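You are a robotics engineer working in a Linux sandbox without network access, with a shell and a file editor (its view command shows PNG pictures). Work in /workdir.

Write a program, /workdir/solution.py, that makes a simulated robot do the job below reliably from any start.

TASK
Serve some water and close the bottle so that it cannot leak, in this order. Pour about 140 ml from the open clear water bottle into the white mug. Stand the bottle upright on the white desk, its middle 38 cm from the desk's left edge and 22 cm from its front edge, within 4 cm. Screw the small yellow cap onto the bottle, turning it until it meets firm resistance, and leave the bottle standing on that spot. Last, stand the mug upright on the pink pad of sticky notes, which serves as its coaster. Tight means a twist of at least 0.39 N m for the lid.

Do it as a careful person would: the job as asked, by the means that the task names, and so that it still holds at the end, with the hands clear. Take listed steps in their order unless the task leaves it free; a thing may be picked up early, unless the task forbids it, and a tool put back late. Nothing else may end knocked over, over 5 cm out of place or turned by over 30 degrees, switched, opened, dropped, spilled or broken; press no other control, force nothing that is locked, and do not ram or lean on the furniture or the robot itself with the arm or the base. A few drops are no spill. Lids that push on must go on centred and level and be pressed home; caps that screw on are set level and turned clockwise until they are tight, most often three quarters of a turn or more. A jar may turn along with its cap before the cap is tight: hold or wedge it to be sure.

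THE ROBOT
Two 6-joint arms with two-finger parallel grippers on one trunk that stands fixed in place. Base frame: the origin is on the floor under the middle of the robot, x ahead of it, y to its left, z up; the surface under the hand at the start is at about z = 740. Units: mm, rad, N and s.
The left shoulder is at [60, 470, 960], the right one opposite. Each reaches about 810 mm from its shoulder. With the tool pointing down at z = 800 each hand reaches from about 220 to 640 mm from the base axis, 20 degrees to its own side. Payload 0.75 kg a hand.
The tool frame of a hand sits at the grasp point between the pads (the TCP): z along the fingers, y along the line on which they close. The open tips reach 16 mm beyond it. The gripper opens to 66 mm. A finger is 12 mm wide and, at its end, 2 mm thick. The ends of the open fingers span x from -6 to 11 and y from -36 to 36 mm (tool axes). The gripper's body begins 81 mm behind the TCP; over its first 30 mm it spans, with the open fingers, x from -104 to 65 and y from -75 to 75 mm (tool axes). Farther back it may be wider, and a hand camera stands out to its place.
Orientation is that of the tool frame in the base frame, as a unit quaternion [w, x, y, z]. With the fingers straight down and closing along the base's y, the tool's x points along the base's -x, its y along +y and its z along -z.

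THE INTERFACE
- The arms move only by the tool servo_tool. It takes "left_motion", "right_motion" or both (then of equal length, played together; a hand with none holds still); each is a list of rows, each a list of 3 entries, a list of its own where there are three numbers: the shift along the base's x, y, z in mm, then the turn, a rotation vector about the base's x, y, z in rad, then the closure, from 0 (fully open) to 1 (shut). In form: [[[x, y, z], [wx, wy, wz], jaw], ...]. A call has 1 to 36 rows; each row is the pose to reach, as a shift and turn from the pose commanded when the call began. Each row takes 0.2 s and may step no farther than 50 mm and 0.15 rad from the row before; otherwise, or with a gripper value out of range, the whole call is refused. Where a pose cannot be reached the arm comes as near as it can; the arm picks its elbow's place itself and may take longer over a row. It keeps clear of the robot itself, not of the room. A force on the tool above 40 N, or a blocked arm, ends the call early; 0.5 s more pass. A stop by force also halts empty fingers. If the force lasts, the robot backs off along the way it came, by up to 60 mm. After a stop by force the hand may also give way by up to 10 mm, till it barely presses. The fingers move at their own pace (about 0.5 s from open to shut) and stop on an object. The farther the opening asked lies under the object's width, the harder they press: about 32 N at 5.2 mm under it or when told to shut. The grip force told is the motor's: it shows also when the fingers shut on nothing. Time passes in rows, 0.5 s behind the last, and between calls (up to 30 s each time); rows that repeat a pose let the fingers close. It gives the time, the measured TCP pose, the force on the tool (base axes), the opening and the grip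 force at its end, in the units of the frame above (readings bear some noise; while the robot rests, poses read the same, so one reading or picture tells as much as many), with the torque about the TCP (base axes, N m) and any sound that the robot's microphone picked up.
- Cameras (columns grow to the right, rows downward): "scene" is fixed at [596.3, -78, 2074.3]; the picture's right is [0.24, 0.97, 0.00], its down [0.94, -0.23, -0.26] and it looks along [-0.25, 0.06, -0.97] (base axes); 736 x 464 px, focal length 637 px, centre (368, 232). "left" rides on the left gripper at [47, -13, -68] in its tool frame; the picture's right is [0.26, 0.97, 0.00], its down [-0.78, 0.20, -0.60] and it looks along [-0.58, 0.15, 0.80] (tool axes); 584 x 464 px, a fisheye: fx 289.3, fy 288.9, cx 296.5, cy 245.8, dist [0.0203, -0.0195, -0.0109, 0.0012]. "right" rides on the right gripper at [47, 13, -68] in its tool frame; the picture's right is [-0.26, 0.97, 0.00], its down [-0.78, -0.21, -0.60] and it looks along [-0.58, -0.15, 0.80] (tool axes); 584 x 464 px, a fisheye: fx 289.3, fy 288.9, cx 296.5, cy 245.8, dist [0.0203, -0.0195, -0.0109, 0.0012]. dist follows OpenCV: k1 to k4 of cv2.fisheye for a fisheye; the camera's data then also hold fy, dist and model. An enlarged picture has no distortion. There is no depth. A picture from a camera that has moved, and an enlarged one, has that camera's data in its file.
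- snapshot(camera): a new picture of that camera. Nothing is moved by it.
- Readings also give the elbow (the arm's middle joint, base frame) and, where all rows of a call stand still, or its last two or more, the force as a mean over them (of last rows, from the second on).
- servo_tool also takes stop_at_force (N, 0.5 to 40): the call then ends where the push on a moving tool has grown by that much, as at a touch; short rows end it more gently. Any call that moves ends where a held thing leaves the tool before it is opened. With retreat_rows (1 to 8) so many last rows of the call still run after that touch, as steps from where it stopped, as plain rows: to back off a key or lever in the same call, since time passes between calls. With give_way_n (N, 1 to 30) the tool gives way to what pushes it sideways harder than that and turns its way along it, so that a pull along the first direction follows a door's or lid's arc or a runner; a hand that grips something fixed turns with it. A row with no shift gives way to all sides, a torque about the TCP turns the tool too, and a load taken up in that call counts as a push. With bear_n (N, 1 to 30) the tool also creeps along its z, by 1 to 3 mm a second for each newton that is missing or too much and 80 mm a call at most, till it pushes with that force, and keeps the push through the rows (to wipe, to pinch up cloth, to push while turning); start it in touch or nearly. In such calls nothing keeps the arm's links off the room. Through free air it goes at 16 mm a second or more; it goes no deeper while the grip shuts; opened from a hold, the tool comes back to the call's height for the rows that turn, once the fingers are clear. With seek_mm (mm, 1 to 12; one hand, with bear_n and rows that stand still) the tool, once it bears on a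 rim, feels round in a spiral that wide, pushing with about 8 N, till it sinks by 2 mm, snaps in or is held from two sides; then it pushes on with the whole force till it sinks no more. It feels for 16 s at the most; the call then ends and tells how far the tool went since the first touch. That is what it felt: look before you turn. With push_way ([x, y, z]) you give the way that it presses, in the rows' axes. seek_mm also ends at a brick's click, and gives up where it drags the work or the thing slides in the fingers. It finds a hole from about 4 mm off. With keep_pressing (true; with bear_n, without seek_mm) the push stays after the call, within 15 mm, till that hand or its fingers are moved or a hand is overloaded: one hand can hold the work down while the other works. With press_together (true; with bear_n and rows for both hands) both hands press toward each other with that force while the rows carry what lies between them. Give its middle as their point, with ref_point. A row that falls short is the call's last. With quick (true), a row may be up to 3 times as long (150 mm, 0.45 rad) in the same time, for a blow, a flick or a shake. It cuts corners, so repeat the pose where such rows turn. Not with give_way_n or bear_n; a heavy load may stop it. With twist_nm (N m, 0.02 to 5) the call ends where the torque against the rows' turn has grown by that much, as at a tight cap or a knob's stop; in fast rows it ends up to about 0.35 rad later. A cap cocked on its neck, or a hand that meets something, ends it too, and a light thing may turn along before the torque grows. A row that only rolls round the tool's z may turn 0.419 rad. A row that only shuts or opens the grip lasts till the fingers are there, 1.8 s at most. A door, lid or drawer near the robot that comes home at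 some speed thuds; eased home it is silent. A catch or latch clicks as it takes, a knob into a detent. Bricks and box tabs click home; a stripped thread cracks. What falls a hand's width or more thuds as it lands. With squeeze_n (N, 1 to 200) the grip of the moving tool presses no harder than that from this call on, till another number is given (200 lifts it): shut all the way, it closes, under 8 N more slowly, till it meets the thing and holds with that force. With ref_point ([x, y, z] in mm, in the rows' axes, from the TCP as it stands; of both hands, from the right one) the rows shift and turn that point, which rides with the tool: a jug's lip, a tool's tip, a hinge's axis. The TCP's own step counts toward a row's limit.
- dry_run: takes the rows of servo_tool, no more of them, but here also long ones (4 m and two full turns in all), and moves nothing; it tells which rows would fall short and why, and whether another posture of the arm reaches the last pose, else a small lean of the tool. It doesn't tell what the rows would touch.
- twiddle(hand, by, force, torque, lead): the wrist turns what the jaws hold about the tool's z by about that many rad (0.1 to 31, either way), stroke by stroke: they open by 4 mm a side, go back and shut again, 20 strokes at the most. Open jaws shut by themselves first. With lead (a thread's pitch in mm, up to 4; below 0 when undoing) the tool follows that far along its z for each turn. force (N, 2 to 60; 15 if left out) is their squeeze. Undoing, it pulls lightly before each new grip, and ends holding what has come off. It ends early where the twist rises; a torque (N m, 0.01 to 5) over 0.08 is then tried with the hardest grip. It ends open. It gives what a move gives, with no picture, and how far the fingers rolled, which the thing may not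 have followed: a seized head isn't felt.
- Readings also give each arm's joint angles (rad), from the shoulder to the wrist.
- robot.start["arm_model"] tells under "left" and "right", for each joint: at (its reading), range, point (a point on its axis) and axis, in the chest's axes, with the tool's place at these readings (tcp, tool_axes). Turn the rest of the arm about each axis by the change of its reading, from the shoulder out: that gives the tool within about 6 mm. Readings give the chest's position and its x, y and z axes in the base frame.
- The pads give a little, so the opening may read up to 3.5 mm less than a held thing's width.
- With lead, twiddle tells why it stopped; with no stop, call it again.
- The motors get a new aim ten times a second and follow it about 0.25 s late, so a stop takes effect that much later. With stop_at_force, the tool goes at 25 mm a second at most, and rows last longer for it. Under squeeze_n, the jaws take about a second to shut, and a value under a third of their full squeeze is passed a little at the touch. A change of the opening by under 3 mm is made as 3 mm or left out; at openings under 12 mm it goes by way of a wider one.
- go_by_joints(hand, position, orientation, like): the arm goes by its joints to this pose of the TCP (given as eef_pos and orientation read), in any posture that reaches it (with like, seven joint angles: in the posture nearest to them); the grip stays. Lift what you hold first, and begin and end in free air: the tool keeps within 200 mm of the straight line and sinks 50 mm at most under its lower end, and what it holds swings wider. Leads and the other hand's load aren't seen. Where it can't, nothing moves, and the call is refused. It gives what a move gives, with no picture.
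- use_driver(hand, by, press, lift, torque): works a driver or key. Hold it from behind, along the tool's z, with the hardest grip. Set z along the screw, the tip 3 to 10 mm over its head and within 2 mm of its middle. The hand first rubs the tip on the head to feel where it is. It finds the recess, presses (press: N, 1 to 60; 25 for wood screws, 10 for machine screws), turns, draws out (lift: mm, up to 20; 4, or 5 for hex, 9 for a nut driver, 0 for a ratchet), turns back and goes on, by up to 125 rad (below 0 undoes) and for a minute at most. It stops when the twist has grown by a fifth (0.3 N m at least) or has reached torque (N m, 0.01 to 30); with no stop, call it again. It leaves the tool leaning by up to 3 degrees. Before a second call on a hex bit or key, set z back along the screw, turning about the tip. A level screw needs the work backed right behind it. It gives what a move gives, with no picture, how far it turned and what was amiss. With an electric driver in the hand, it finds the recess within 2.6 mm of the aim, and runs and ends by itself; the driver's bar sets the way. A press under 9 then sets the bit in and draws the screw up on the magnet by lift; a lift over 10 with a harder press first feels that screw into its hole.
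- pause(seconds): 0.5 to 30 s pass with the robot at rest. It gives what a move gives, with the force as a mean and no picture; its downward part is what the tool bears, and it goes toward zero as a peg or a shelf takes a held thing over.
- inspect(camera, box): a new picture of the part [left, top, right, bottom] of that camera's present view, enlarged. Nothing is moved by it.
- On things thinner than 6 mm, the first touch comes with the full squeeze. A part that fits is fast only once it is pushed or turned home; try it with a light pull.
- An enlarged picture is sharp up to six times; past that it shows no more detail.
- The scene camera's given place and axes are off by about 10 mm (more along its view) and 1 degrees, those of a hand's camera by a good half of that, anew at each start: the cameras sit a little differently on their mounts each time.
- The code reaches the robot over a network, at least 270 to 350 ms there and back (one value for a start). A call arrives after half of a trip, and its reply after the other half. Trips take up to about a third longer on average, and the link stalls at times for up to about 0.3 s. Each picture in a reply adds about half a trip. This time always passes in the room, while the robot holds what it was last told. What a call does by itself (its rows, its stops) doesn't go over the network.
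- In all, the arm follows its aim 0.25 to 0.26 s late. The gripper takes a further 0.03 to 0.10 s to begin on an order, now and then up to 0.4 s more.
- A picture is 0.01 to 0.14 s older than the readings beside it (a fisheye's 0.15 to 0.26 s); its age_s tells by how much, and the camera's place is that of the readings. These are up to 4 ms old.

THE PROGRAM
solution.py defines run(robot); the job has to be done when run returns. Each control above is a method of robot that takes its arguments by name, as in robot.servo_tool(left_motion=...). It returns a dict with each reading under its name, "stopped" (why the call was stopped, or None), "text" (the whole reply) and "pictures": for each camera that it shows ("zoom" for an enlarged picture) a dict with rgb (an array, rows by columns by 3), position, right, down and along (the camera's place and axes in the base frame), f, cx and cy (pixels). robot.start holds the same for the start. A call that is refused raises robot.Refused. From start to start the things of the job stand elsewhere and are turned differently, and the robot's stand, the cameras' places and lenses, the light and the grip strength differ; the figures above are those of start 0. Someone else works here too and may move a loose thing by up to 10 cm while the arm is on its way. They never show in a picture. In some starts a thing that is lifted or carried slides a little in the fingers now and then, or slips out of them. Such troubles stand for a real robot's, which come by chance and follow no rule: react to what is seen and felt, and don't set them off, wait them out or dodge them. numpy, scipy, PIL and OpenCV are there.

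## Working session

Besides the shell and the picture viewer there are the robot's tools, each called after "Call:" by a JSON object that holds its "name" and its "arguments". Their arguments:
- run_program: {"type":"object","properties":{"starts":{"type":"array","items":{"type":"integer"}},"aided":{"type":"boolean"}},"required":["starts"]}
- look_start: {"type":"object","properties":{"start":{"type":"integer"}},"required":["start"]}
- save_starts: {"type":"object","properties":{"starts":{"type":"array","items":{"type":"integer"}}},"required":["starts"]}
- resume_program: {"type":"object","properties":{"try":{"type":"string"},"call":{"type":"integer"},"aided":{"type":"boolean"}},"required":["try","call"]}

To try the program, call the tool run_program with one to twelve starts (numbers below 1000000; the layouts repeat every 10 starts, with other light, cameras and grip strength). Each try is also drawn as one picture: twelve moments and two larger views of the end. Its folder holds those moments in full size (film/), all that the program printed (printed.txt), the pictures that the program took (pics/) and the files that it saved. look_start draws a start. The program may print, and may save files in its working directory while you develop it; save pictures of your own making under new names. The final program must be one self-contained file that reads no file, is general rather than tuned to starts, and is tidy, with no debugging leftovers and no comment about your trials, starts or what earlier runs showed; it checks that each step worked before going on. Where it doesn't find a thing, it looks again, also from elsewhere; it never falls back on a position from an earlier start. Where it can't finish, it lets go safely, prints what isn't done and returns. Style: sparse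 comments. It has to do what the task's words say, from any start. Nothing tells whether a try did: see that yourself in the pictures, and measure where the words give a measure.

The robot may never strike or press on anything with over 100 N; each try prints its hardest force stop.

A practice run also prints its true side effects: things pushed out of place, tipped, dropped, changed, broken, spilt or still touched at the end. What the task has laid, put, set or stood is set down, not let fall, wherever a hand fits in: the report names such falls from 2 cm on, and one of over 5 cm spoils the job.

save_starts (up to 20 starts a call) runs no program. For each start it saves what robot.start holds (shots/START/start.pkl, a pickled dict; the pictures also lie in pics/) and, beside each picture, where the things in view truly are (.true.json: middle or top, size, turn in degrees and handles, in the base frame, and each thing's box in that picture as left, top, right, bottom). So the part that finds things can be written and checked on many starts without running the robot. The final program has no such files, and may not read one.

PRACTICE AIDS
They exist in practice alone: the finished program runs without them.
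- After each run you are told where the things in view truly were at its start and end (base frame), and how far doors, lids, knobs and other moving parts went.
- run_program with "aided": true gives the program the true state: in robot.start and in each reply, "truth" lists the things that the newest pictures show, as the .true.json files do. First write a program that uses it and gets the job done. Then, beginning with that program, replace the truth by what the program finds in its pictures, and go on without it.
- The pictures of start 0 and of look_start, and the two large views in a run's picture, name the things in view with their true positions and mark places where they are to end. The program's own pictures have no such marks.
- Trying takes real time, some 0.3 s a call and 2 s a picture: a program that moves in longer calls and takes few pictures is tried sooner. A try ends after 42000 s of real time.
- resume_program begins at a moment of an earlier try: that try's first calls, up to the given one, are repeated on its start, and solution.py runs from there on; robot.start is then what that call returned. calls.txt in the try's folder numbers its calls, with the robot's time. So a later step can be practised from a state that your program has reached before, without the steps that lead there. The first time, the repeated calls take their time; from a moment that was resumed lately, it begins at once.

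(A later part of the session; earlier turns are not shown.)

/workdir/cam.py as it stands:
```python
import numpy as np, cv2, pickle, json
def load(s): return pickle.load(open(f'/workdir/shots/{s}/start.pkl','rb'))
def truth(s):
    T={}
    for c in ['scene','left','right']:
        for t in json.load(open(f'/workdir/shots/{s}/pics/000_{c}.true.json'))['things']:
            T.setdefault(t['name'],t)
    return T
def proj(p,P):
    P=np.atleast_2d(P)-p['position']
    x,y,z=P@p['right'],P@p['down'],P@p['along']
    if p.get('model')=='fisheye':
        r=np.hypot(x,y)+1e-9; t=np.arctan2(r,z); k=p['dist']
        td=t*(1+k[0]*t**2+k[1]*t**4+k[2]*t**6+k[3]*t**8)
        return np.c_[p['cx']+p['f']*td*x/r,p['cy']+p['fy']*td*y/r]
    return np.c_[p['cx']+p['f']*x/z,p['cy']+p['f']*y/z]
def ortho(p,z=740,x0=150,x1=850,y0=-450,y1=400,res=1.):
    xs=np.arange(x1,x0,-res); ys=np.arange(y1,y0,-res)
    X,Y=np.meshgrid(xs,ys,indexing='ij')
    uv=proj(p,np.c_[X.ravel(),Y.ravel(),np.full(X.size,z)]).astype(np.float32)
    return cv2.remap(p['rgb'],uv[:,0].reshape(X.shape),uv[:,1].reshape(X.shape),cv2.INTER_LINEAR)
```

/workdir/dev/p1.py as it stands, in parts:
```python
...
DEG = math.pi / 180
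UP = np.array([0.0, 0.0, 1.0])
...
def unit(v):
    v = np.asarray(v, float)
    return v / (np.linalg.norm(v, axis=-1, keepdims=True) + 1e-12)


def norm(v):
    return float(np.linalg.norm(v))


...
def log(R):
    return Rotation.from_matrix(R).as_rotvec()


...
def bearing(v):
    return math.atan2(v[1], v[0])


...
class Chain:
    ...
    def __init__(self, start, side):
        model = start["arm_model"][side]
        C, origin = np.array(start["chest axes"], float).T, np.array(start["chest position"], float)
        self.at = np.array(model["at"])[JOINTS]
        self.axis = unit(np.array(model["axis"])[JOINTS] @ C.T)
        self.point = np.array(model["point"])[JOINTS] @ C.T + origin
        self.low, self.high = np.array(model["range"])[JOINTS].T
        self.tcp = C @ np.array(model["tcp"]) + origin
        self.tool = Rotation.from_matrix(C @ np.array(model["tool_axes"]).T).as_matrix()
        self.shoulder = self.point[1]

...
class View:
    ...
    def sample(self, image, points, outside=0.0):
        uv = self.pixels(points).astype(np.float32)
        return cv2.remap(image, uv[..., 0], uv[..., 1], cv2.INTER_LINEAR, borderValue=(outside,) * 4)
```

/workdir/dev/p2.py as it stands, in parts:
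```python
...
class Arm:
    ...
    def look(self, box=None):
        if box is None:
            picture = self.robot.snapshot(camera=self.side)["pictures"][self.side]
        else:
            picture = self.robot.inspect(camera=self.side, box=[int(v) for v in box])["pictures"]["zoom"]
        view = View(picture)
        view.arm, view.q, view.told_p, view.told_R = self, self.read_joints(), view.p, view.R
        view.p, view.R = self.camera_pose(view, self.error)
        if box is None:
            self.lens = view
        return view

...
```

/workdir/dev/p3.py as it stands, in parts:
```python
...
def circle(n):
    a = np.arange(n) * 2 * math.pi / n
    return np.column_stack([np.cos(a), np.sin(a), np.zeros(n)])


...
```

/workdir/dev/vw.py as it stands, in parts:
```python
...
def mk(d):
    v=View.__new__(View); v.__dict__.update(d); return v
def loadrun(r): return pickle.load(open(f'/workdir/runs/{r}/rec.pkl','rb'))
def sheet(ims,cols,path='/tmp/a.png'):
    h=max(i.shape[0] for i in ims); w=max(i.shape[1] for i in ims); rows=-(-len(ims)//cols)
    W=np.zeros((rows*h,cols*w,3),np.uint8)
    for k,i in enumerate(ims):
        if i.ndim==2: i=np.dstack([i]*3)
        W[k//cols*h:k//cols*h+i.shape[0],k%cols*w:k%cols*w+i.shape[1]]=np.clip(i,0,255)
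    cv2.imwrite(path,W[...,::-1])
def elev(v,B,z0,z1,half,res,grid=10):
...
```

View /workdir/start0/pics/000_scene.png

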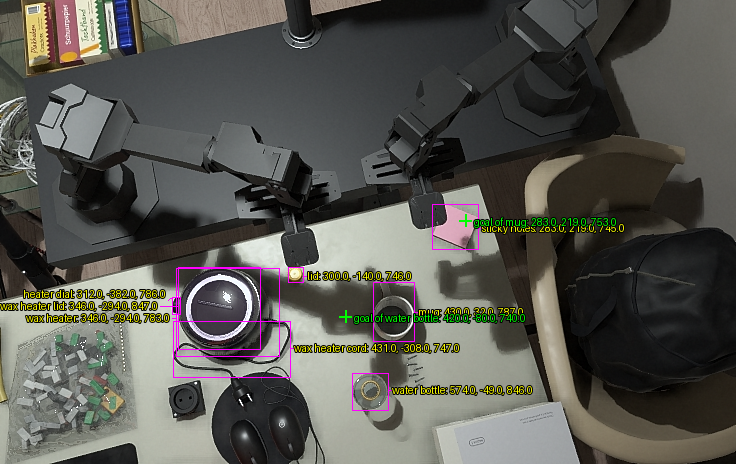

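```bash
cd /workdir; cat runs/008_start0/printed.txt | cut -c1-260 | tail -60; cat shots/0/pics/000_scene.true.json | head -c 5000; cat > /tmp/s.py <<'E'
import sys; sys.path.insert(0,'/workdir/dev')
from vw import *
d=loadrun('008_start0'); V=d['V']
print(V.keys())
sheet([V[k]['rgb'] for k in ['mug_empty','mug_full','full0','full1','full2','full4']],3)
E
python3 /tmp/s.py
```

```text
7073 0.6777887742117913 [array([ 1.48, -0.03, -0.19, -1.31,  0.21, -0.83,  0.21, -0.49,  0.22, -0.3 , -0.03,  0.33]), array([-0.68,  0.  , -0.27,  0.34,  1.03,  0.24,  2.01, -0.48,  0.1 , -1.64, -0.84,  1.36])]
look [ 0.27 -0.39  1.  ] [ 0.04 -0.25 -0.29] [1.1, 2.1, 6.6] 65.9 None [{'name': 'water bottle', 'centre': [574.0, -49.0, 846.0], 'size': [64.0, 64.0, 213.0], 'yaw': 119.0, 'tilt': 0, 'foot_top_z': [740.0, 953.0]}] ['time: 84.4']
look [ 1.26 -2.04 -1.18] [ 0.16  0.49 -0.5 ] [0.4, 3.3, 6.5] 65.9 None [{'name': 'water bottle', 'centre': [574.0, -49.0, 846.0], 'size': [64.0, 64.0, 213.0], 'yaw': 119.0, 'tilt': 0, 'foot_top_z': [740.0, 953.0]}] ['time: 87.4']
ring [569.2  -51.12 942.72] 0.348599982514572
around [ 1.01 -0.99  1.04] [-0.13  0.07 -0.15] [-12.6, -12.6, 4.5] 65.9 None [{'name': 'water bottle', 'centre': [574.0, -49.0, 846.0], 'size': [64.0, 64.0, 213.0], 'yaw': 119.0, 'tilt': 0, 'foot_top_z': [740.0, 953.0]}] ['time: 90.3']
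settle [-0.17 -0.45 -1.78] [-0.11  0.02  0.28] [6.1, 10.0, -2.0] 65.9 None [{'name': 'water bottle', 'centre': [574.0, -49.0, 846.0], 'size': [64.0, 64.0, 213.0], 'yaw': 119.0, 'tilt': 0, 'foot_top_z': [740.0, 953.0]}] ['time: 91.6']
settle [ 0.25 -1.92 -2.01] [-0.37  0.   -0.17] [-4.9, -4.8, -0.9] 65.9 None [{'name': 'water bottle', 'centre': [574.0, -49.0, 846.0], 'size': [64.0, 64.0, 213.0], 'yaw': 119.0, 'tilt': 0, 'foot_top_z': [740.0, 953.0]}] ['time: 93.0']
settle [ 0.32 -1.94 -1.89] [-0.33  0.26 -0.29] [-5.1, -5.8, -2.3] 65.9 None [{'name': 'water bottle', 'centre': [574.0, -49.0, 846.0], 'size': [64.0, 64.0, 213.0], 'yaw': 119.0, 'tilt': 0, 'foot_top_z': [740.0, 953.0]}] ['time: 94.2']
down [ 1.2  -1.62  2.58] [ 0.01 -0.34 -0.52] [-10.5, -12.9, 7.7] 65.9 None [{'name': 'water bottle', 'centre': [574.0, -49.0, 846.0], 'size': [64.0, 64.0, 213.0], 'yaw': 119.0, 'tilt': 0, 'foot_top_z': [740.0, 953.0]}] ['time: 97.3']
settle [ 0.03 -0.06  0.54] [-0.07  0.23 -0.12] [-1.0, -2.7, -1.9] 65.9 None [{'name': 'water bottle', 'centre': [574.0, -49.0, 846.0], 'size': [64.0, 64.0, 213.0], 'yaw': 119.0, 'tilt': 0, 'foot_top_z': [740.0, 953.0]}] ['time: 101.2']
grip [ 0.06  0.33 -0.51] [-0.16  0.49 -0.03] [-2.2, -3.9, 0.4] 56.0 None [{'name': 'water bottle', 'centre': [574.0, -49.0, 846.0], 'size': [64.0, 64.0, 213.0], 'yaw': 119.0, 'tilt': 0, 'foot_top_z': [740.0, 953.0]}] ['time: 104.1']
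lift [ 0.61 -1.04 -2.44] [-0.24  0.37  0.01] [1.2, 2.0, -11.6] 56.0 None [{'name': 'water bottle', 'centre': [575.0, -50.0, 934.0], 'size': [64.0, 64.0, 213.0], 'yaw': 119.0, 'tilt': 0, 'foot_top_z': [827.0, 1040.0]}] ['time: 106.2']
65 [ 0.66 -1.23  2.16] [ 0.38 -0.33 -0.55] [-5.6, -13.1, 5.7] 56.2 None [{'name': 'water bottle', 'centre': [459.0, -77.0, 843.0], 'size': [64.0, 64.0, 213.0], 'yaw': 136.0, 'tilt': 65, 'foot_top_z': [762.0, 924.0]}] ['time: 114.4']
68 [-0.4  -1.79 -0.02] [ 0.1  -0.4  -0.41] [0.4, 2.0, 2.3] 56.2 None [{'name': 'water bottle', 'centre': [459.0, -79.0, 842.0], 'size': [64.0, 64.0, 213.0], 'yaw': 139.0, 'tilt': 68, 'foot_top_z': [765.0, 918.0]}] ['time: 116.2']
  pause [-0.39 -1.68 -0.02] [-0.3  -0.43 -0.34] [1.2, 3.3, 1.1] 56.2 None [{'name': 'water bottle', 'centre': [459.0, -79.0, 842.0], 'size': [64.0, 64.0, 213.0], 'yaw': 140.0, 'tilt': 68, 'foot_top_z': [766.0, 918.0]}] ['time: 119.7']
71 [ 0.46 -0.26  2.12] [ 0.36 -0.3  -0.23] [-4.1, -6.3, 4.4] 56.2 None [{'name': 'water bottle', 'centre': [460.0, -79.0, 845.0], 'size': [64.0, 64.0, 213.0], 'yaw': 143.0, 'tilt': 71, 'foot_top_z': [773.0, 918.0]}] ['time: 121.4']
  pause [ 0.86 -0.17  2.43] [ 0.35 -0.53 -0.26] [-2.4, -3.4, 3.1] 56.2 None [{'name': 'water bottle', 'centre': [461.0, -79.0, 846.0], 'size': [64.0, 64.0, 213.0], 'yaw': 143.0, 'tilt': 71, 'foot_top_z': [773.0, 918.0]}] ['time: 124.9']
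74 [-0.91 -2.14  0.12] [-0.12 -0.28 -0.32] [-0.4, -2.7, 3.5] 56.2 None [{'name': 'water bottle', 'centre': [459.0, -82.0, 845.0], 'size': [64.0, 64.0, 213.0], 'yaw': 149.0, 'tilt': 74, 'foot_top_z': [778.0, 912.0]}] ['time: 126.6']
  pause [-0.91 -2.14  0.12] [-0.29 -0.2  -0.36] [-1.1, -3.7, 4.6] 56.2 None [{'name': 'water bottle', 'centre': [459.0, -82.0, 845.0], 'size': [64.0, 64.0, 213.0], 'yaw': 149.0, 'tilt': 74, 'foot_top_z': [778.0, 912.0]}] ['time: 130.1']
77 [ 1.05 -0.17  1.29] [ 0.4  -0.29 -0.28] [-6.3, -10.5, 5.8] 56.2 None [{'name': 'water bottle', 'centre': [461.0, -81.0, 848.0], 'size': [64.0, 64.0, 213.0], 'yaw': 153.0, 'tilt': 77, 'foot_top_z': [786.0, 911.0]}] ['time: 131.8']
  pause [ 1.05 -0.17  1.29] [ 0.4  -0.29 -0.28] [-5.3, -11.2, 5.9] 56.2 None [{'name': 'water bottle', 'centre': [461.0, -81.0, 848.0], 'size': [64.0, 64.0, 213.0], 'yaw': 153.0, 'tilt': 77, 'foot_top_z': [786.0, 911.0]}] ['time: 135.2']
80 [-0.03 -1.85 -0.13] [-0.34 -0.07 -0.32] [3.7, 7.2, -12.7] 56.2 None [{'name': 'water bottle', 'centre': [460.0, -83.0, 850.0], 'size': [64.0, 64.0, 213.0], 'yaw': 162.0, 'tilt': 80, 'foot_top_z': [793.0, 907.0]}] ['time: 136.9']
  pause [-0.03 -1.85 -0.03] [-0.34 -0.07 -0.32] [4.6, 6.5, -13.4] 56.2 None [{'name': 'water bottle', 'centre': [460.0, -83.0, 850.0], 'size': [64.0, 64.0, 213.0], 'yaw': 162.0, 'tilt': 80, 'foot_top_z': [793.0, 907.0]}] ['time: 140.3']
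83 [-0.37  0.97  1.81] [ 0.22 -0.49 -0.03] [1.3, 1.6, -11.3] 56.2 None [{'name': 'water bottle', 'centre': [460.0, -81.0, 855.0], 'size': [64.0, 64.0, 213.0], 'yaw': 169.0, 'tilt': 83, 'foot_top_z': [803.0, 908.0]}] ['time: 143.2']
  pause [-0.37  0.98  1.81] [ 0.23 -0.51  0.2 ] [1.2, 1.7, -11.2] 56.2 None [{'name': 'water bottle', 'centre': [460.0, -80.0, 855.0], 'size': [64.0, 64.0, 213.0], 'yaw': 169.0, 'tilt': 83, 'foot_top_z': [803.0, 908.0]}] ['time: 146.7']
86 [-0.28 -2.58 -1.46] [-0.33 -0.21 -0.38] [4.4, 10.4, -13.8] 56.2 None [{'name': 'water bottle', 'centre': [460.0, -84.0, 857.0], 'size': [64.0, 64.0, 213.0], 'yaw': 180.0, 'tilt': 86, 'foot_top_z': [811.0, 903.0]}] ['time: 148.4']
  pause [-0.28 -2.58 -1.36] [-0.4  -0.26 -0.43] [4.7, 9.4, -13.8] 56.2 None [{'name': 'water bottle', 'centre': [460.0, -84.0, 857.0], 'size': [64.0, 64.0, 213.0], 'yaw': -180.0, 'tilt': 86, 'foot_top_z': [811.0, 903.0]}] ['time: 151.9']
89 [-0.75 -0.1   0.85] [ 0.31 -0.44 -0.01] [6.9, 14.0, -16.5] 56.2 None [{'name': 'water bottle', 'centre': [460.0, -82.0, 865.0], 'size': [64.0, 64.0, 213.0], 'yaw': -171.0, 'tilt': 89, 'foot_top_z': [824.0, 907.0]}] ['time: 153.6']
  pause [-0.77 -0.39  0.94] [-0.21 -0.45 -0.07] [4.5, 6.3, -13.6] 56.2 None [{'name': 'water bottle', 'centre': [460.0, -82.0, 865.0], 'size': [64.0, 64.0, 213.0], 'yaw': -170.0, 'tilt': 89, 'foot_top_z': [824.0, 906.0]}] ['time: 157.1']
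92 [-0.06 -0.45  1.16] [-0.13 -0.38 -0.17] [0.8, -0.4, -11.4] 56.2 None [{'name': 'water bottle', 'centre': [460.0, -81.0, 871.0], 'size': [64.0, 64.0, 213.0], 'yaw': -160.0, 'tilt': 92, 'foot_top_z': [828.0, 915.0]}] ['time: 159.9']
  pause [ 0.13 -0.46  2.05] [-0.07 -0.44 -0.23] [0.1, 0.7, -10.7] 56.0 None [{'name': 'water bottle', 'centre': [460.0, -81.0, 872.0], 'size': [64.0, 64.0, 213.0], 'yaw': -160.0, 'tilt': 92, 'foot_top_z': [829.0, 916.0]}] ['time: 163.5']
95 [-0.56 -1.27  1.31] [-0.22 -0.49  0.04] [7.7, 14.6, -15.0] 56.0 None [{'name': 'water bottle', 'centre': [460.0, -81.0, 877.0], 'size': [64.0, 64.0, 213.0], 'yaw': -149.0, 'tilt': 95, 'foot_top_z': [828.0, 926.0]}] ['time: 165.2']
  pause [-0.56 -1.17  2.19] [-0.12 -0.61  0.04] [7.9, 14.7, -13.6] 56.0 None [{'name': 'water bottle', 'centre': [460.0, -81.0, 878.0], 'size': [64.0, 64.0, 213.0], 'yaw': -149.0, 'tilt': 95, 'foot_top_z': [829.0, 927.0]}] ['time: 168.6']
NEW 114
over [-0.14  0.02  1.83] [ 0.26 -0.29 -0.09] [-4.5, -10.8, 6.8] 56.0 None [{'name': 'water bottle', 'centre': [423.0, -79.0, 857.0], 'size': [64.0, 64.0, 213.0], 'yaw': 119.0, 'tilt': 0, 'foot_top_z': [750.0, 963.0]}] ['time: 181.5']
placed [ 1.18 -0.48 -0.29] [ 0.34 -0.5  -0.28] [-5.9, -9.7, 7.8] 56.0 None [{'name': 'water bottle', 'centre': [424.0, -79.0, 847.0], 'size': [64.0, 64.0, 213.0], 'yaw': 118.0, 'tilt': 1, 'foot_top_z': [740.0, 954.0]}] ['time: 183.4']
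open [ 1.18 -0.38 -0.29] [ 0.45 -0.59 -0.22] [-5.1, -8.1, 7.0] 65.9 None [{'name': 'water bottle', 'centre': [426.0, -79.0, 846.0], 'size': [64.0, 64.0, 213.0], 'yaw': 118.0, 'tilt': 0, 'foot_top_z': [740.0, 953.0]}] ['time: 185.4']
away [ 1.03 -1.12 -0.97] [-0.15 -0.21  0.1 ] [5.2, 12.9, -9.6] 65.9 None [{'name': 'water bottle', 'centre': [426.0, -79.0, 846.0], 'size': [64.0, 64.0, 213.0], 'yaw': 118.0, 'tilt': 0, 'foot_top_z': [740.0, 953.0]}] ['time: 188.7']
the left hand can't reach [403.  55. 909.]
the left hand can't reach [400.  44. 888.]
cap [ 293.93 -140.74  750.82] 0.36490830106779115
atcap [-0.08 -1.   -0.26] [-0.23 -0.16 -0.09] [-3.8, -6.5, 5.9] 50.9 None [{'name': 'water bottle', 'centre': [426.0, -79.0, 846.0], 'size': [64.0, 64.0, 213.0], 'yaw': 118.0, 'tilt': 0, 'foot_top_z': [740.0, 953.0]}] ['time: 224.1']
atcap [-0.29  0.03 -0.19] [ 0.04 -0.13  0.24] [2.1, 2.9, -2.2] 50.9 None [{'name': 'water bottle', 'centre': [426.0, -79.0, 846.0], 'size': [64.0, 64.0, 213.0], 'yaw': 118.0, 'tilt': 0, 'foot_top_z': [740.0, 953.0]}] ['time: 227.9']
capgrip [-0.29  0.03 -0.19] [ 0.04 -0.13  0.24] [-1.7, -1.5, 0.0] 30.6 None [{'name': 'water bottle', 'centre': [426.0, -79.0, 846.0], 'size': [64.0, 64.0, 213.0], 'yaw': 118.0, 'tilt': 0, 'foot_top_z': [740.0, 953.0]}] ['time: 231.6']
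caplift [ 0.13  0.02 -1.21] [-0.28  0.11 -0.02] [1.6, 1.3, -8.3] 30.6 None [{'name': 'water bottle', 'centre': [426.0, -79.0, 846.0], 'size': [64.0, 64.0, 213.0], 'yaw': 118.0, 'tilt': 0, 'foot_top_z': [740.0, 953.0]}] ['time: 235.9']
[{'name': 'lid', 'centre': [300.0, -139.0, 1005.0], 'size': [32.0, 32.0, 13.0], 'yaw': -90.0, 'tilt': 0, 'foot_top_z': [998.0, 1011.0]}] [ 293.93 -140.74  750.82] [ 293.64 -140.71  763.14]
END 144
{"time_s": 0.0, "things": [{"name": "water bottle", "centre": [574.0, -49.0, 846.0], "size": [64.0, 64.0, 213.0], "yaw": 119.0, "tilt": 0, "foot_top_z": [740.0, 953.0], "box": [352, 373, 388, 410]}, {"name": "mug", "centre": [430.0, 32.0, 787.0], "size": [116.0, 78.0, 95.0], "yaw": -179.0, "tilt": 0, "foot_top_z": [740.0, 835.0], "handles": [[377.0, 31.0, 795.0]], "box": [373, 282, 414, 341]}, {"name": "white desk top", "top": [580.0, -550.0, 740.0], "size": [1640.0, 720.0], "yaw": -90.0}, {"name": "sticky notes", "centre": [283.0, 219.0, 745.0], "size": [76.0, 76.0, 10.0], "yaw": 142.0, "tilt": 0, "foot_top_z": [740.0, 750.0], "box": [432, 204, 478, 249]}, {"name": "wax heater lid", "centre": [346.0, -294.0, 847.0], "size": [155.0, 155.0, 40.0], "yaw": -90.0, "tilt": 0, "foot_top_z": [827.0, 866.0], "box": [178, 267, 260, 349]}, {"name": "lid", "centre": [300.0, -140.0, 746.0], "size": [32.0, 32.0, 13.0], "yaw": -90.0, "tilt": 0, "foot_top_z": [740.0, 753.0], "box": [288, 267, 303, 282]}, {"name": "wax heater", "centre": [346.0, -294.0, 783.0], "size": [176.0, 176.0, 87.0], "yaw": -90.0, "tilt": 0, "foot_top_z": [740.0, 827.0], "box": [176, 268, 279, 356]}, {"name": "heater dial", "centre": [312.0, -382.0, 786.0], "handles": [[312.0, -383.0, 786.0]], "moves": "turns", "axis": [0.36, 0.93, 0.0], "pivot": [315.0, -375.0, 786.0], "now": 0.0, "shut_open":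 [0.0, 240.0], "box": [172, 297, 180, 314]}, {"name": "wax heater cord", "centre": [431.0, -308.0, 747.0], "corners": [[455.0, -205.0, 750.0], [397.0, -182.0, 756.0], [394.0, -410.0, 743.0], [424.0, -406.0, 744.0]], "top_z": 758.0, "box": [173, 321, 290, 377]}]}dict_keys(['survey', 'ring0', 'ring1', 'around', 'down', 'lift', 'mug_empty', 'mug68', 'mug71', 'mug74', 'mug77', 'mug80', 'hand80', 'left80', 'mug83', 'mug86', 'mug89', 'hand89', 'left89', 'mug92', 'mug95', 'mug_full', 'full0', 'full1', 'full2', 'full4', 'cap', 'cap_open', 'cap_held0', 'cap_held'])
```

View /tmp/a.png

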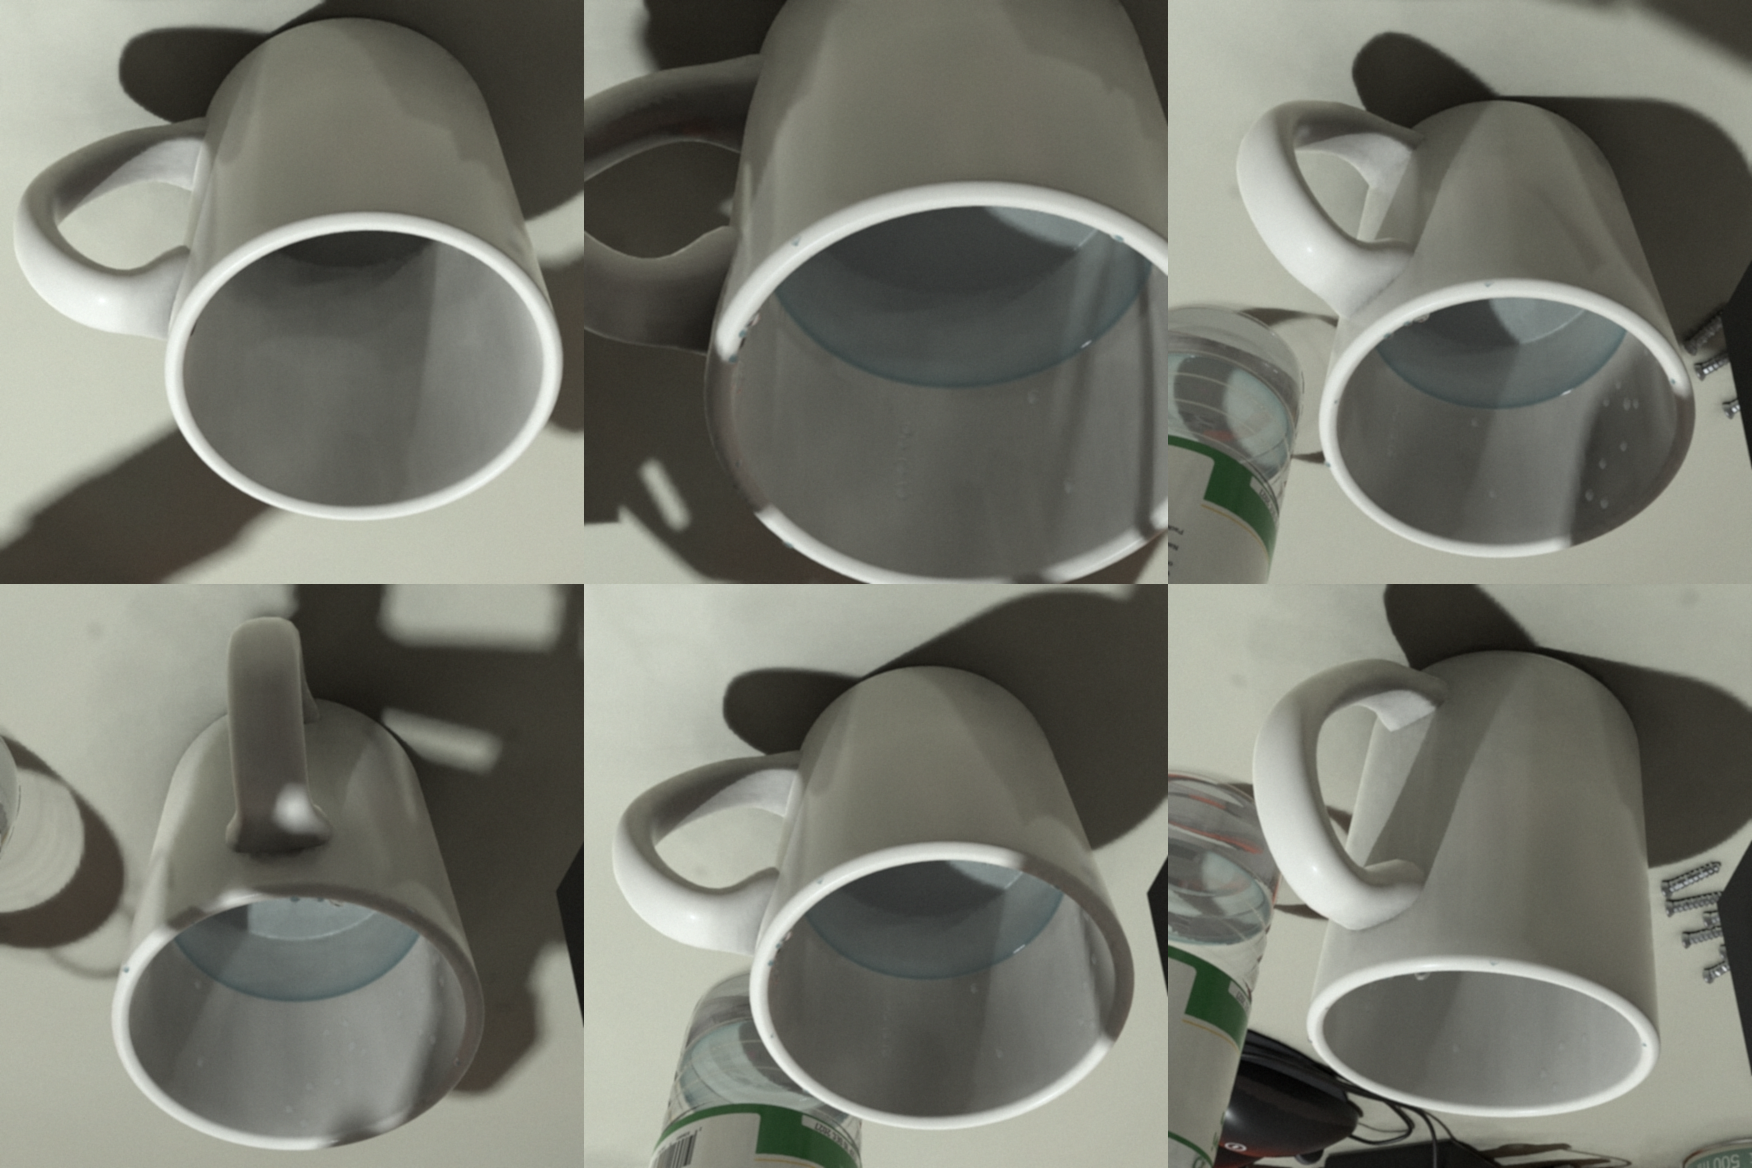

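```bash
cd /workdir; cat > /tmp/s.py <<'E'
import sys; sys.path.insert(0,'/workdir/dev')
from vw import *
d=loadrun('008_start0'); V=d['V']
names=['mug_empty','full0','full1','full2','full4']
vs=[mk(V[k]) for k in names]
def circ(n):
    a=np.arange(n)*2*np.pi/n
    return np.column_stack([np.cos(a),np.sin(a),np.zeros(n)])
C=circ(180)
gs=[cv2.GaussianBlur(v.rgb.astype(np.float32).mean(2),(0,0),1) for v in vs]
def score(c,r):
    s=0
    for v,g in zip(vs,gs):
        a=[v.sample(g,(c+C*(r+k))[None])[0] for k in (-3,0,3)]
        s+=np.clip(a[1]-np.maximum(a[0],a[2])*.5-np.minimum(a[0],a[2])*.5,-10,40).mean()
    return s
from scipy.optimize import minimize
best=max(((score(np.array([x,y,z]),37),x,y,z) for x in np.arange(420,440,2.) for y in np.arange(22,42,2.) for z in np.arange(830,846,2.)))
print(best)
r=minimize(lambda x:-score(x[:3],x[3]),np.r_[best[1:],37],method='Nelder-Mead'); print(r.x,r.fun)
c=r.x[:3]
ims=[]
for k in ['mug_empty','mug_full','full0','full1','full2']:
    v=mk(V[k]); az=bearing(c-v.p)
    a=az+np.linspace(-100,100,500)*DEG; z=np.arange(5,-105,-.2)
    P=c+np.stack([np.cos(a),np.sin(a),0*a],1)[None]*35.3+z[:,None,None]*UP
    im=v.sample(v.rgb,P).astype(np.float32)*1.6
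    for zz in range(0,-105,-10):
        y=int((5-zz)/.2); im[y,::6]=(255,0,0); 
    im=np.clip(im,0,255).astype(np.uint8).copy()
    for zz in range(0,-105,-10): cv2.putText(im,str(zz),(0,int((5-zz)/.2)),0,.5,(255,255,0))
    ims.append(im)
v=vs[1]
g=np.arange(-50,50,.2); P=c+np.dstack([*np.meshgrid(g,g),np.zeros((500,500))]); im=v.sample(v.rgb,P).copy()
for rr in (35,39): cv2.circle(im,(250,250),int(rr*5),(255,0,0))
ims.append(im)
sheet(ims,3)
E
python3 /tmp/s.py
```

```text
(np.float32(43.57794), np.float64(438.0), np.float64(34.0), np.float64(844.0))
[442.86  31.36 838.95  37.55] -151.22708129882812
```

View /tmp/a.png

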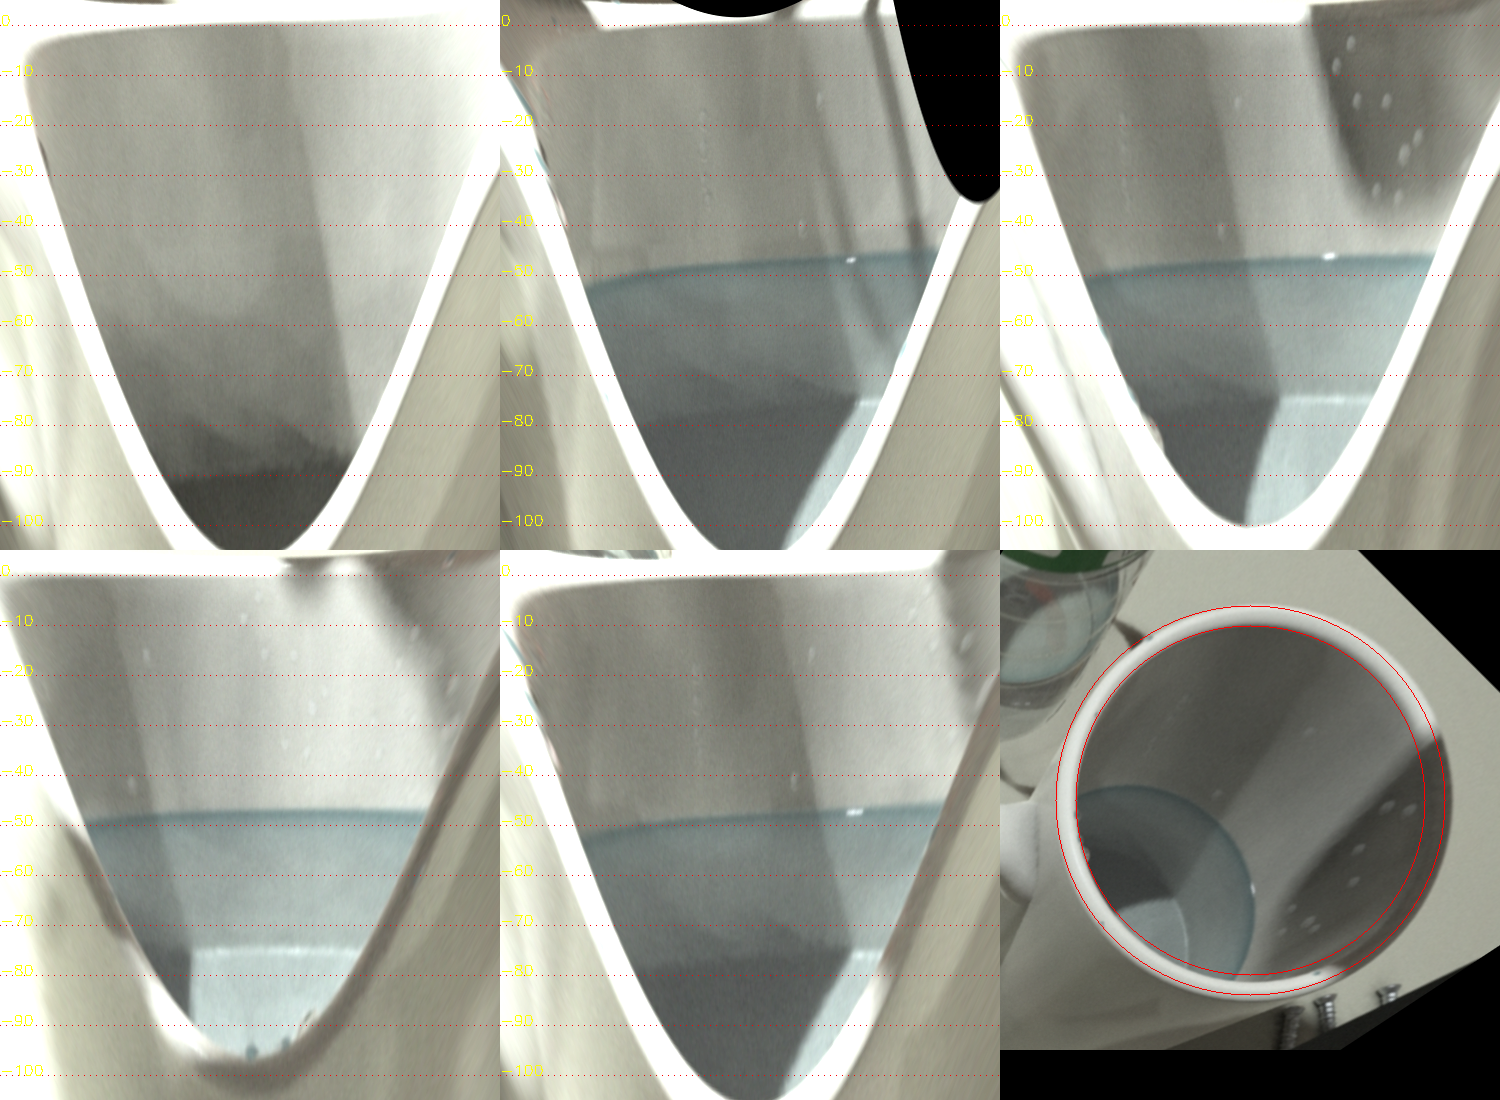

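```bash
cd /workdir; cat > /tmp/s.py <<'E'
import sys; sys.path.insert(0,'/workdir/dev')
from vw import *
from scipy.optimize import minimize
d=loadrun('008_start0'); V=d['V']
names=['mug_empty','full0','full1','full2','full4']
vs=[mk(V[k]) for k in names]
def circ(n):
    a=np.arange(n)*2*np.pi/n
    return np.column_stack([np.cos(a),np.sin(a),np.zeros(n)])
C=circ(180)
gs=[cv2.GaussianBlur(v.rgb.astype(np.float32).mean(2),(0,0),1) for v in vs]
c=np.array([443.5,31.5,838.]); ri=35.5; ro=39.3
# edge points
def edges(v,g,c,r,sign,w=2.5):
    rr=r+np.arange(-w,w,.05)
    P=c+C[:,None]*rr[None,:,None]
    s=v.sample(g,P); dd=sign*np.gradient(ndimage.gaussian_filter1d(s,3,axis=1),axis=1)
    k=dd.argmax(1); ok=(dd.max(1)>1.0)&(k>3)&(k<len(rr)-4)
    return unit(P[np.arange(len(k)),k][ok]-v.p)
for it in range(3):
    E=[(edges(v,g,c,ri,1),edges(v,g,c,ro,-1)) for v,g in zip(vs,gs)]
    def res(x):
        out=[]
        for v,e in zip(vs,E):
            for rays,sg in zip(e,(-1,1)):
                # torus: distance of the ray from the centre circle = tube radius
                P=x[:3]+circ(720)*x[3]-v.p
                dist=np.linalg.norm(np.cross(rays[:,None],P[None]),axis=2).min(1)
                out.append(dist-x[4])
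        return np.concatenate(out)
    r=least_squares(res,np.r_[c-UP*1,37.4,1.9],loss='cauchy',f_scale=.3); print(r.x,np.median(abs(r.fun)))
    c=r.x[:3]+UP*.5
c=r.x[:3]; print('top',c[2]+r.x[4], 'inner',r.x[3]-r.x[4],'outer',r.x[3]+r.x[4])
top=c+UP*r.x[4]
# water line rays
W=[]
for k in ['mug_full','full0','full1','full2']:
    v=mk(V[k]); az=bearing(top-v.p)
    a=az+np.linspace(-55,55,60)*DEG; z=np.arange(-40,-58,-.1)
    P=top+np.stack([np.cos(a),np.sin(a),0*a],1)[:,None]*35.3+z[None,:,None]*UP
    s=v.sample(v.rgb.astype(np.float32),P); f=np.log(s[...,2]+3)-np.log(s[...,0]+3)
    dd=np.gradient(ndimage.gaussian_filter(f,(1,4)),axis=1); kk=dd.argmax(1)
    print(k,z[kk][::6])
    W.append((v,unit(P[np.arange(60),kk]-v.p)))
def res(x):
    out=[]
    for v,rays in W:
        P=v.p+rays*((top[2]+x[0]-v.p[2])/rays[:,2:])
        out.append(np.linalg.norm(P[:,:2]-top[:2]-x[2:4],axis=1)-x[1])
    return np.r_[np.concatenate(out),x[2:4]*3]
r=least_squares(res,[-48,35,0,0],loss='cauchy',f_scale=.3); print('water',r.x,np.median(abs(r.fun)))
v=mk(V['mug_empty']); az=bearing(top-v.p)
a=az+np.linspace(-28,28,30)*DEG; z=np.arange(-80,-97,-.1)
P=top+np.stack([np.cos(a),np.sin(a),0*a],1)[:,None]*35.3+z[None,:,None]*UP
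s=v.sample(v.rgb.astype(np.float32).mean(2),P); dd=np.gradient(ndimage.gaussian_filter(s,(1,4)),axis=1); print(z[dd.argmin(1)])
sheet([elev(mk(V['full4']),top,730,850,70,.2),elev(mk(V['full4']),[421,-80,0],730,860,50,.25),elev(mk(V['full2']),[421,-80,0],730,860,50,.25)],3)
E
python3 /tmp/s.py
```

```text
[444.21  31.41 838.04  37.81   1.57] 0.2757155904777635
[444.15  31.45 838.13  37.8    1.54] 0.2841666370148661
[444.15  31.45 838.14  37.79   1.54] 0.28410360676365465
top 839.6808160407097 inner 36.253115487306474 outer 39.33533263103149
mug_full [-49.2 -48.8 -48.6 -48.5 -48.2 -48.  -48.  -48.  -47.9 -48.1]
full0 [-49.1 -49.  -48.5 -48.4 -48.4 -48.6 -48.4 -48.6 -48.6 -48.6]
full1 [-50.1 -49.6 -49.3 -49.2 -49.  -49.  -49.  -49.  -48.9 -49.2]
full2 [-49.8 -49.4 -49.1 -48.9 -48.6 -48.7 -48.5 -48.4 -48.6 -48.8]
water [-49.07  35.14   0.45  -0.47] 0.17934455566336638
[-90.8 -90.8 -91.  -91.  -91.  -90.8 -82.4 -82.6 -82.8 -90.7 -90.7 -90.7 -90.7 -90.7 -90.5 -90.3 -90.1 -90.1 -90.2 -90.2 -90.2 -90.1 -81.7 -83.  -84.3 -84.5 -85.3 -85.6 -86.  -86.4]
```

View /tmp/a.png

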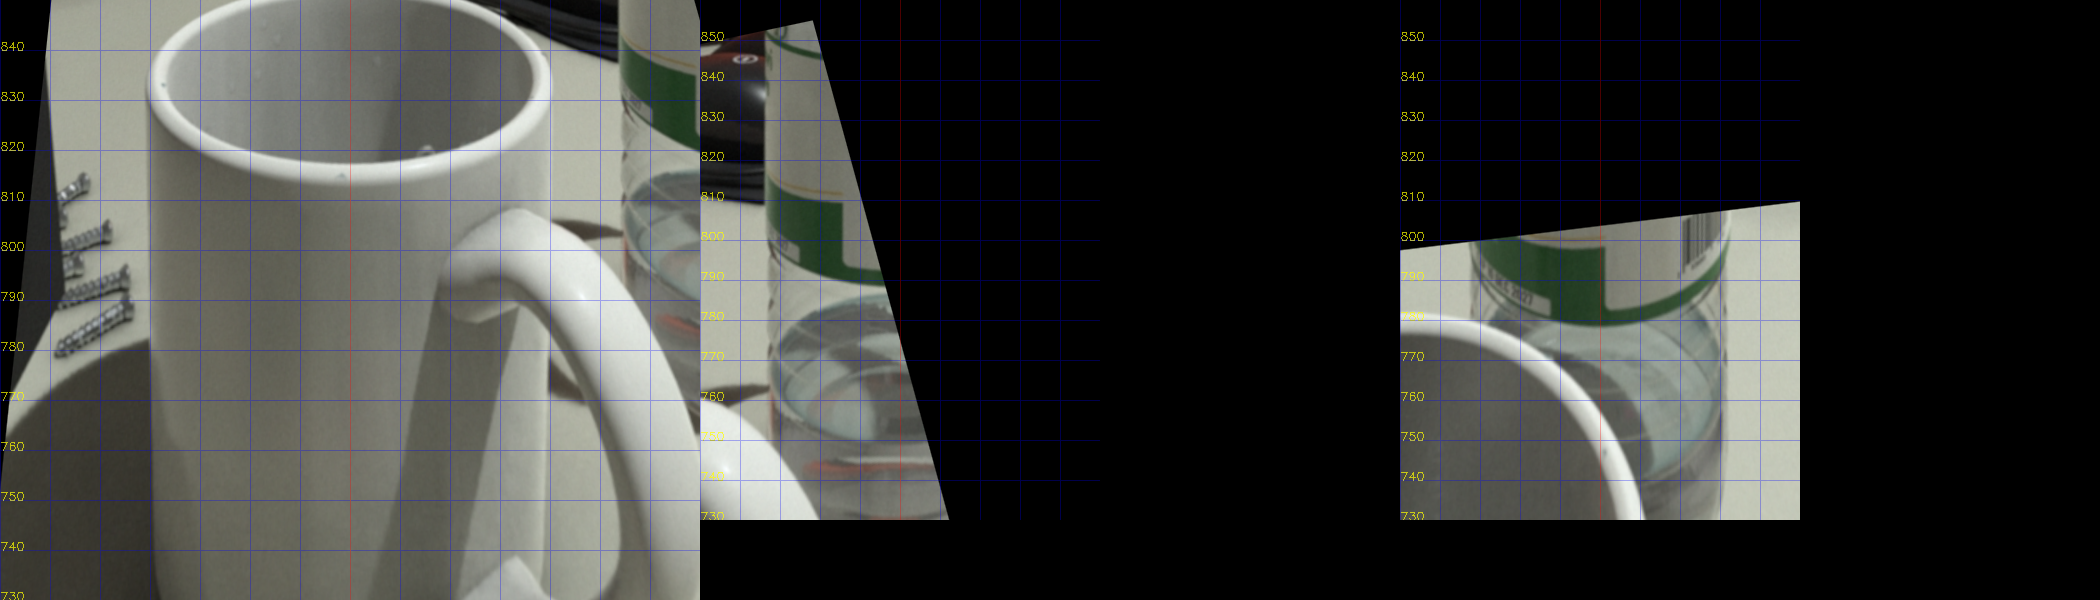

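```bash
cd /workdir; cat > /tmp/s.py <<'E'
import sys; sys.path.insert(0,'/workdir')
from cam import *
ims=[]
for s in range(20):
    T=truth(s)
    o=[]
    for n in ['water bottle','mug','sticky notes','lid','wax heater']:
        t=T.get(n)
        if t is None: o.append(n+' -'); continue
        c=np.array(t['centre'])
        if n=='mug':
            a=np.radians(t['yaw']); c=c-19*np.array([np.cos(a),np.sin(a),0])
        o.append(f"{n[:6]} ({c[0]:4.0f},{c[1]:5.0f}) {t['yaw']:5.0f}")
    d=T['white desk top']
    st=load(s)
    print(s,' | '.join(o),d['top'],d['yaw'],st['chest position'], st['arm_model']['right']['point'][0])
st=load(0); print(st['arm_model']['right']['range'])
import cv2
ims=[]
for s in range(10):
    p=load(s)['pictures']['scene']; im=ortho(p,res=1.6).copy(); cv2.putText(im,str(s),(5,25),0,.9,(255,0,0),2); ims.append(im)
W=np.vstack([np.hstack(ims[:4]),np.hstack(ims[4:8]),np.hstack(ims[8:]+[0*ims[0]]*2)])
cv2.imwrite('/tmp/a.png',W[...,::-1])
E
python3 /tmp/s.py
```

```text
0 water  ( 574,  -49)   119 | mug ( 449,   32)  -179 | sticky ( 283,  219)   142 | lid ( 300, -140)   -90 | wax he ( 346, -294)   -90 [580.0, -550.0, 740.0] -90.0 [-0.0, 0.1, 960.0] [60.0, -470.0, -48.0]Traceback (most recent call last):
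  File "/tmp/s.py", line 14, in <module>
    d=T['white desk top']
      ~^^^^^^^^^^^^^^^^^^
KeyError: 'white desk top'
```

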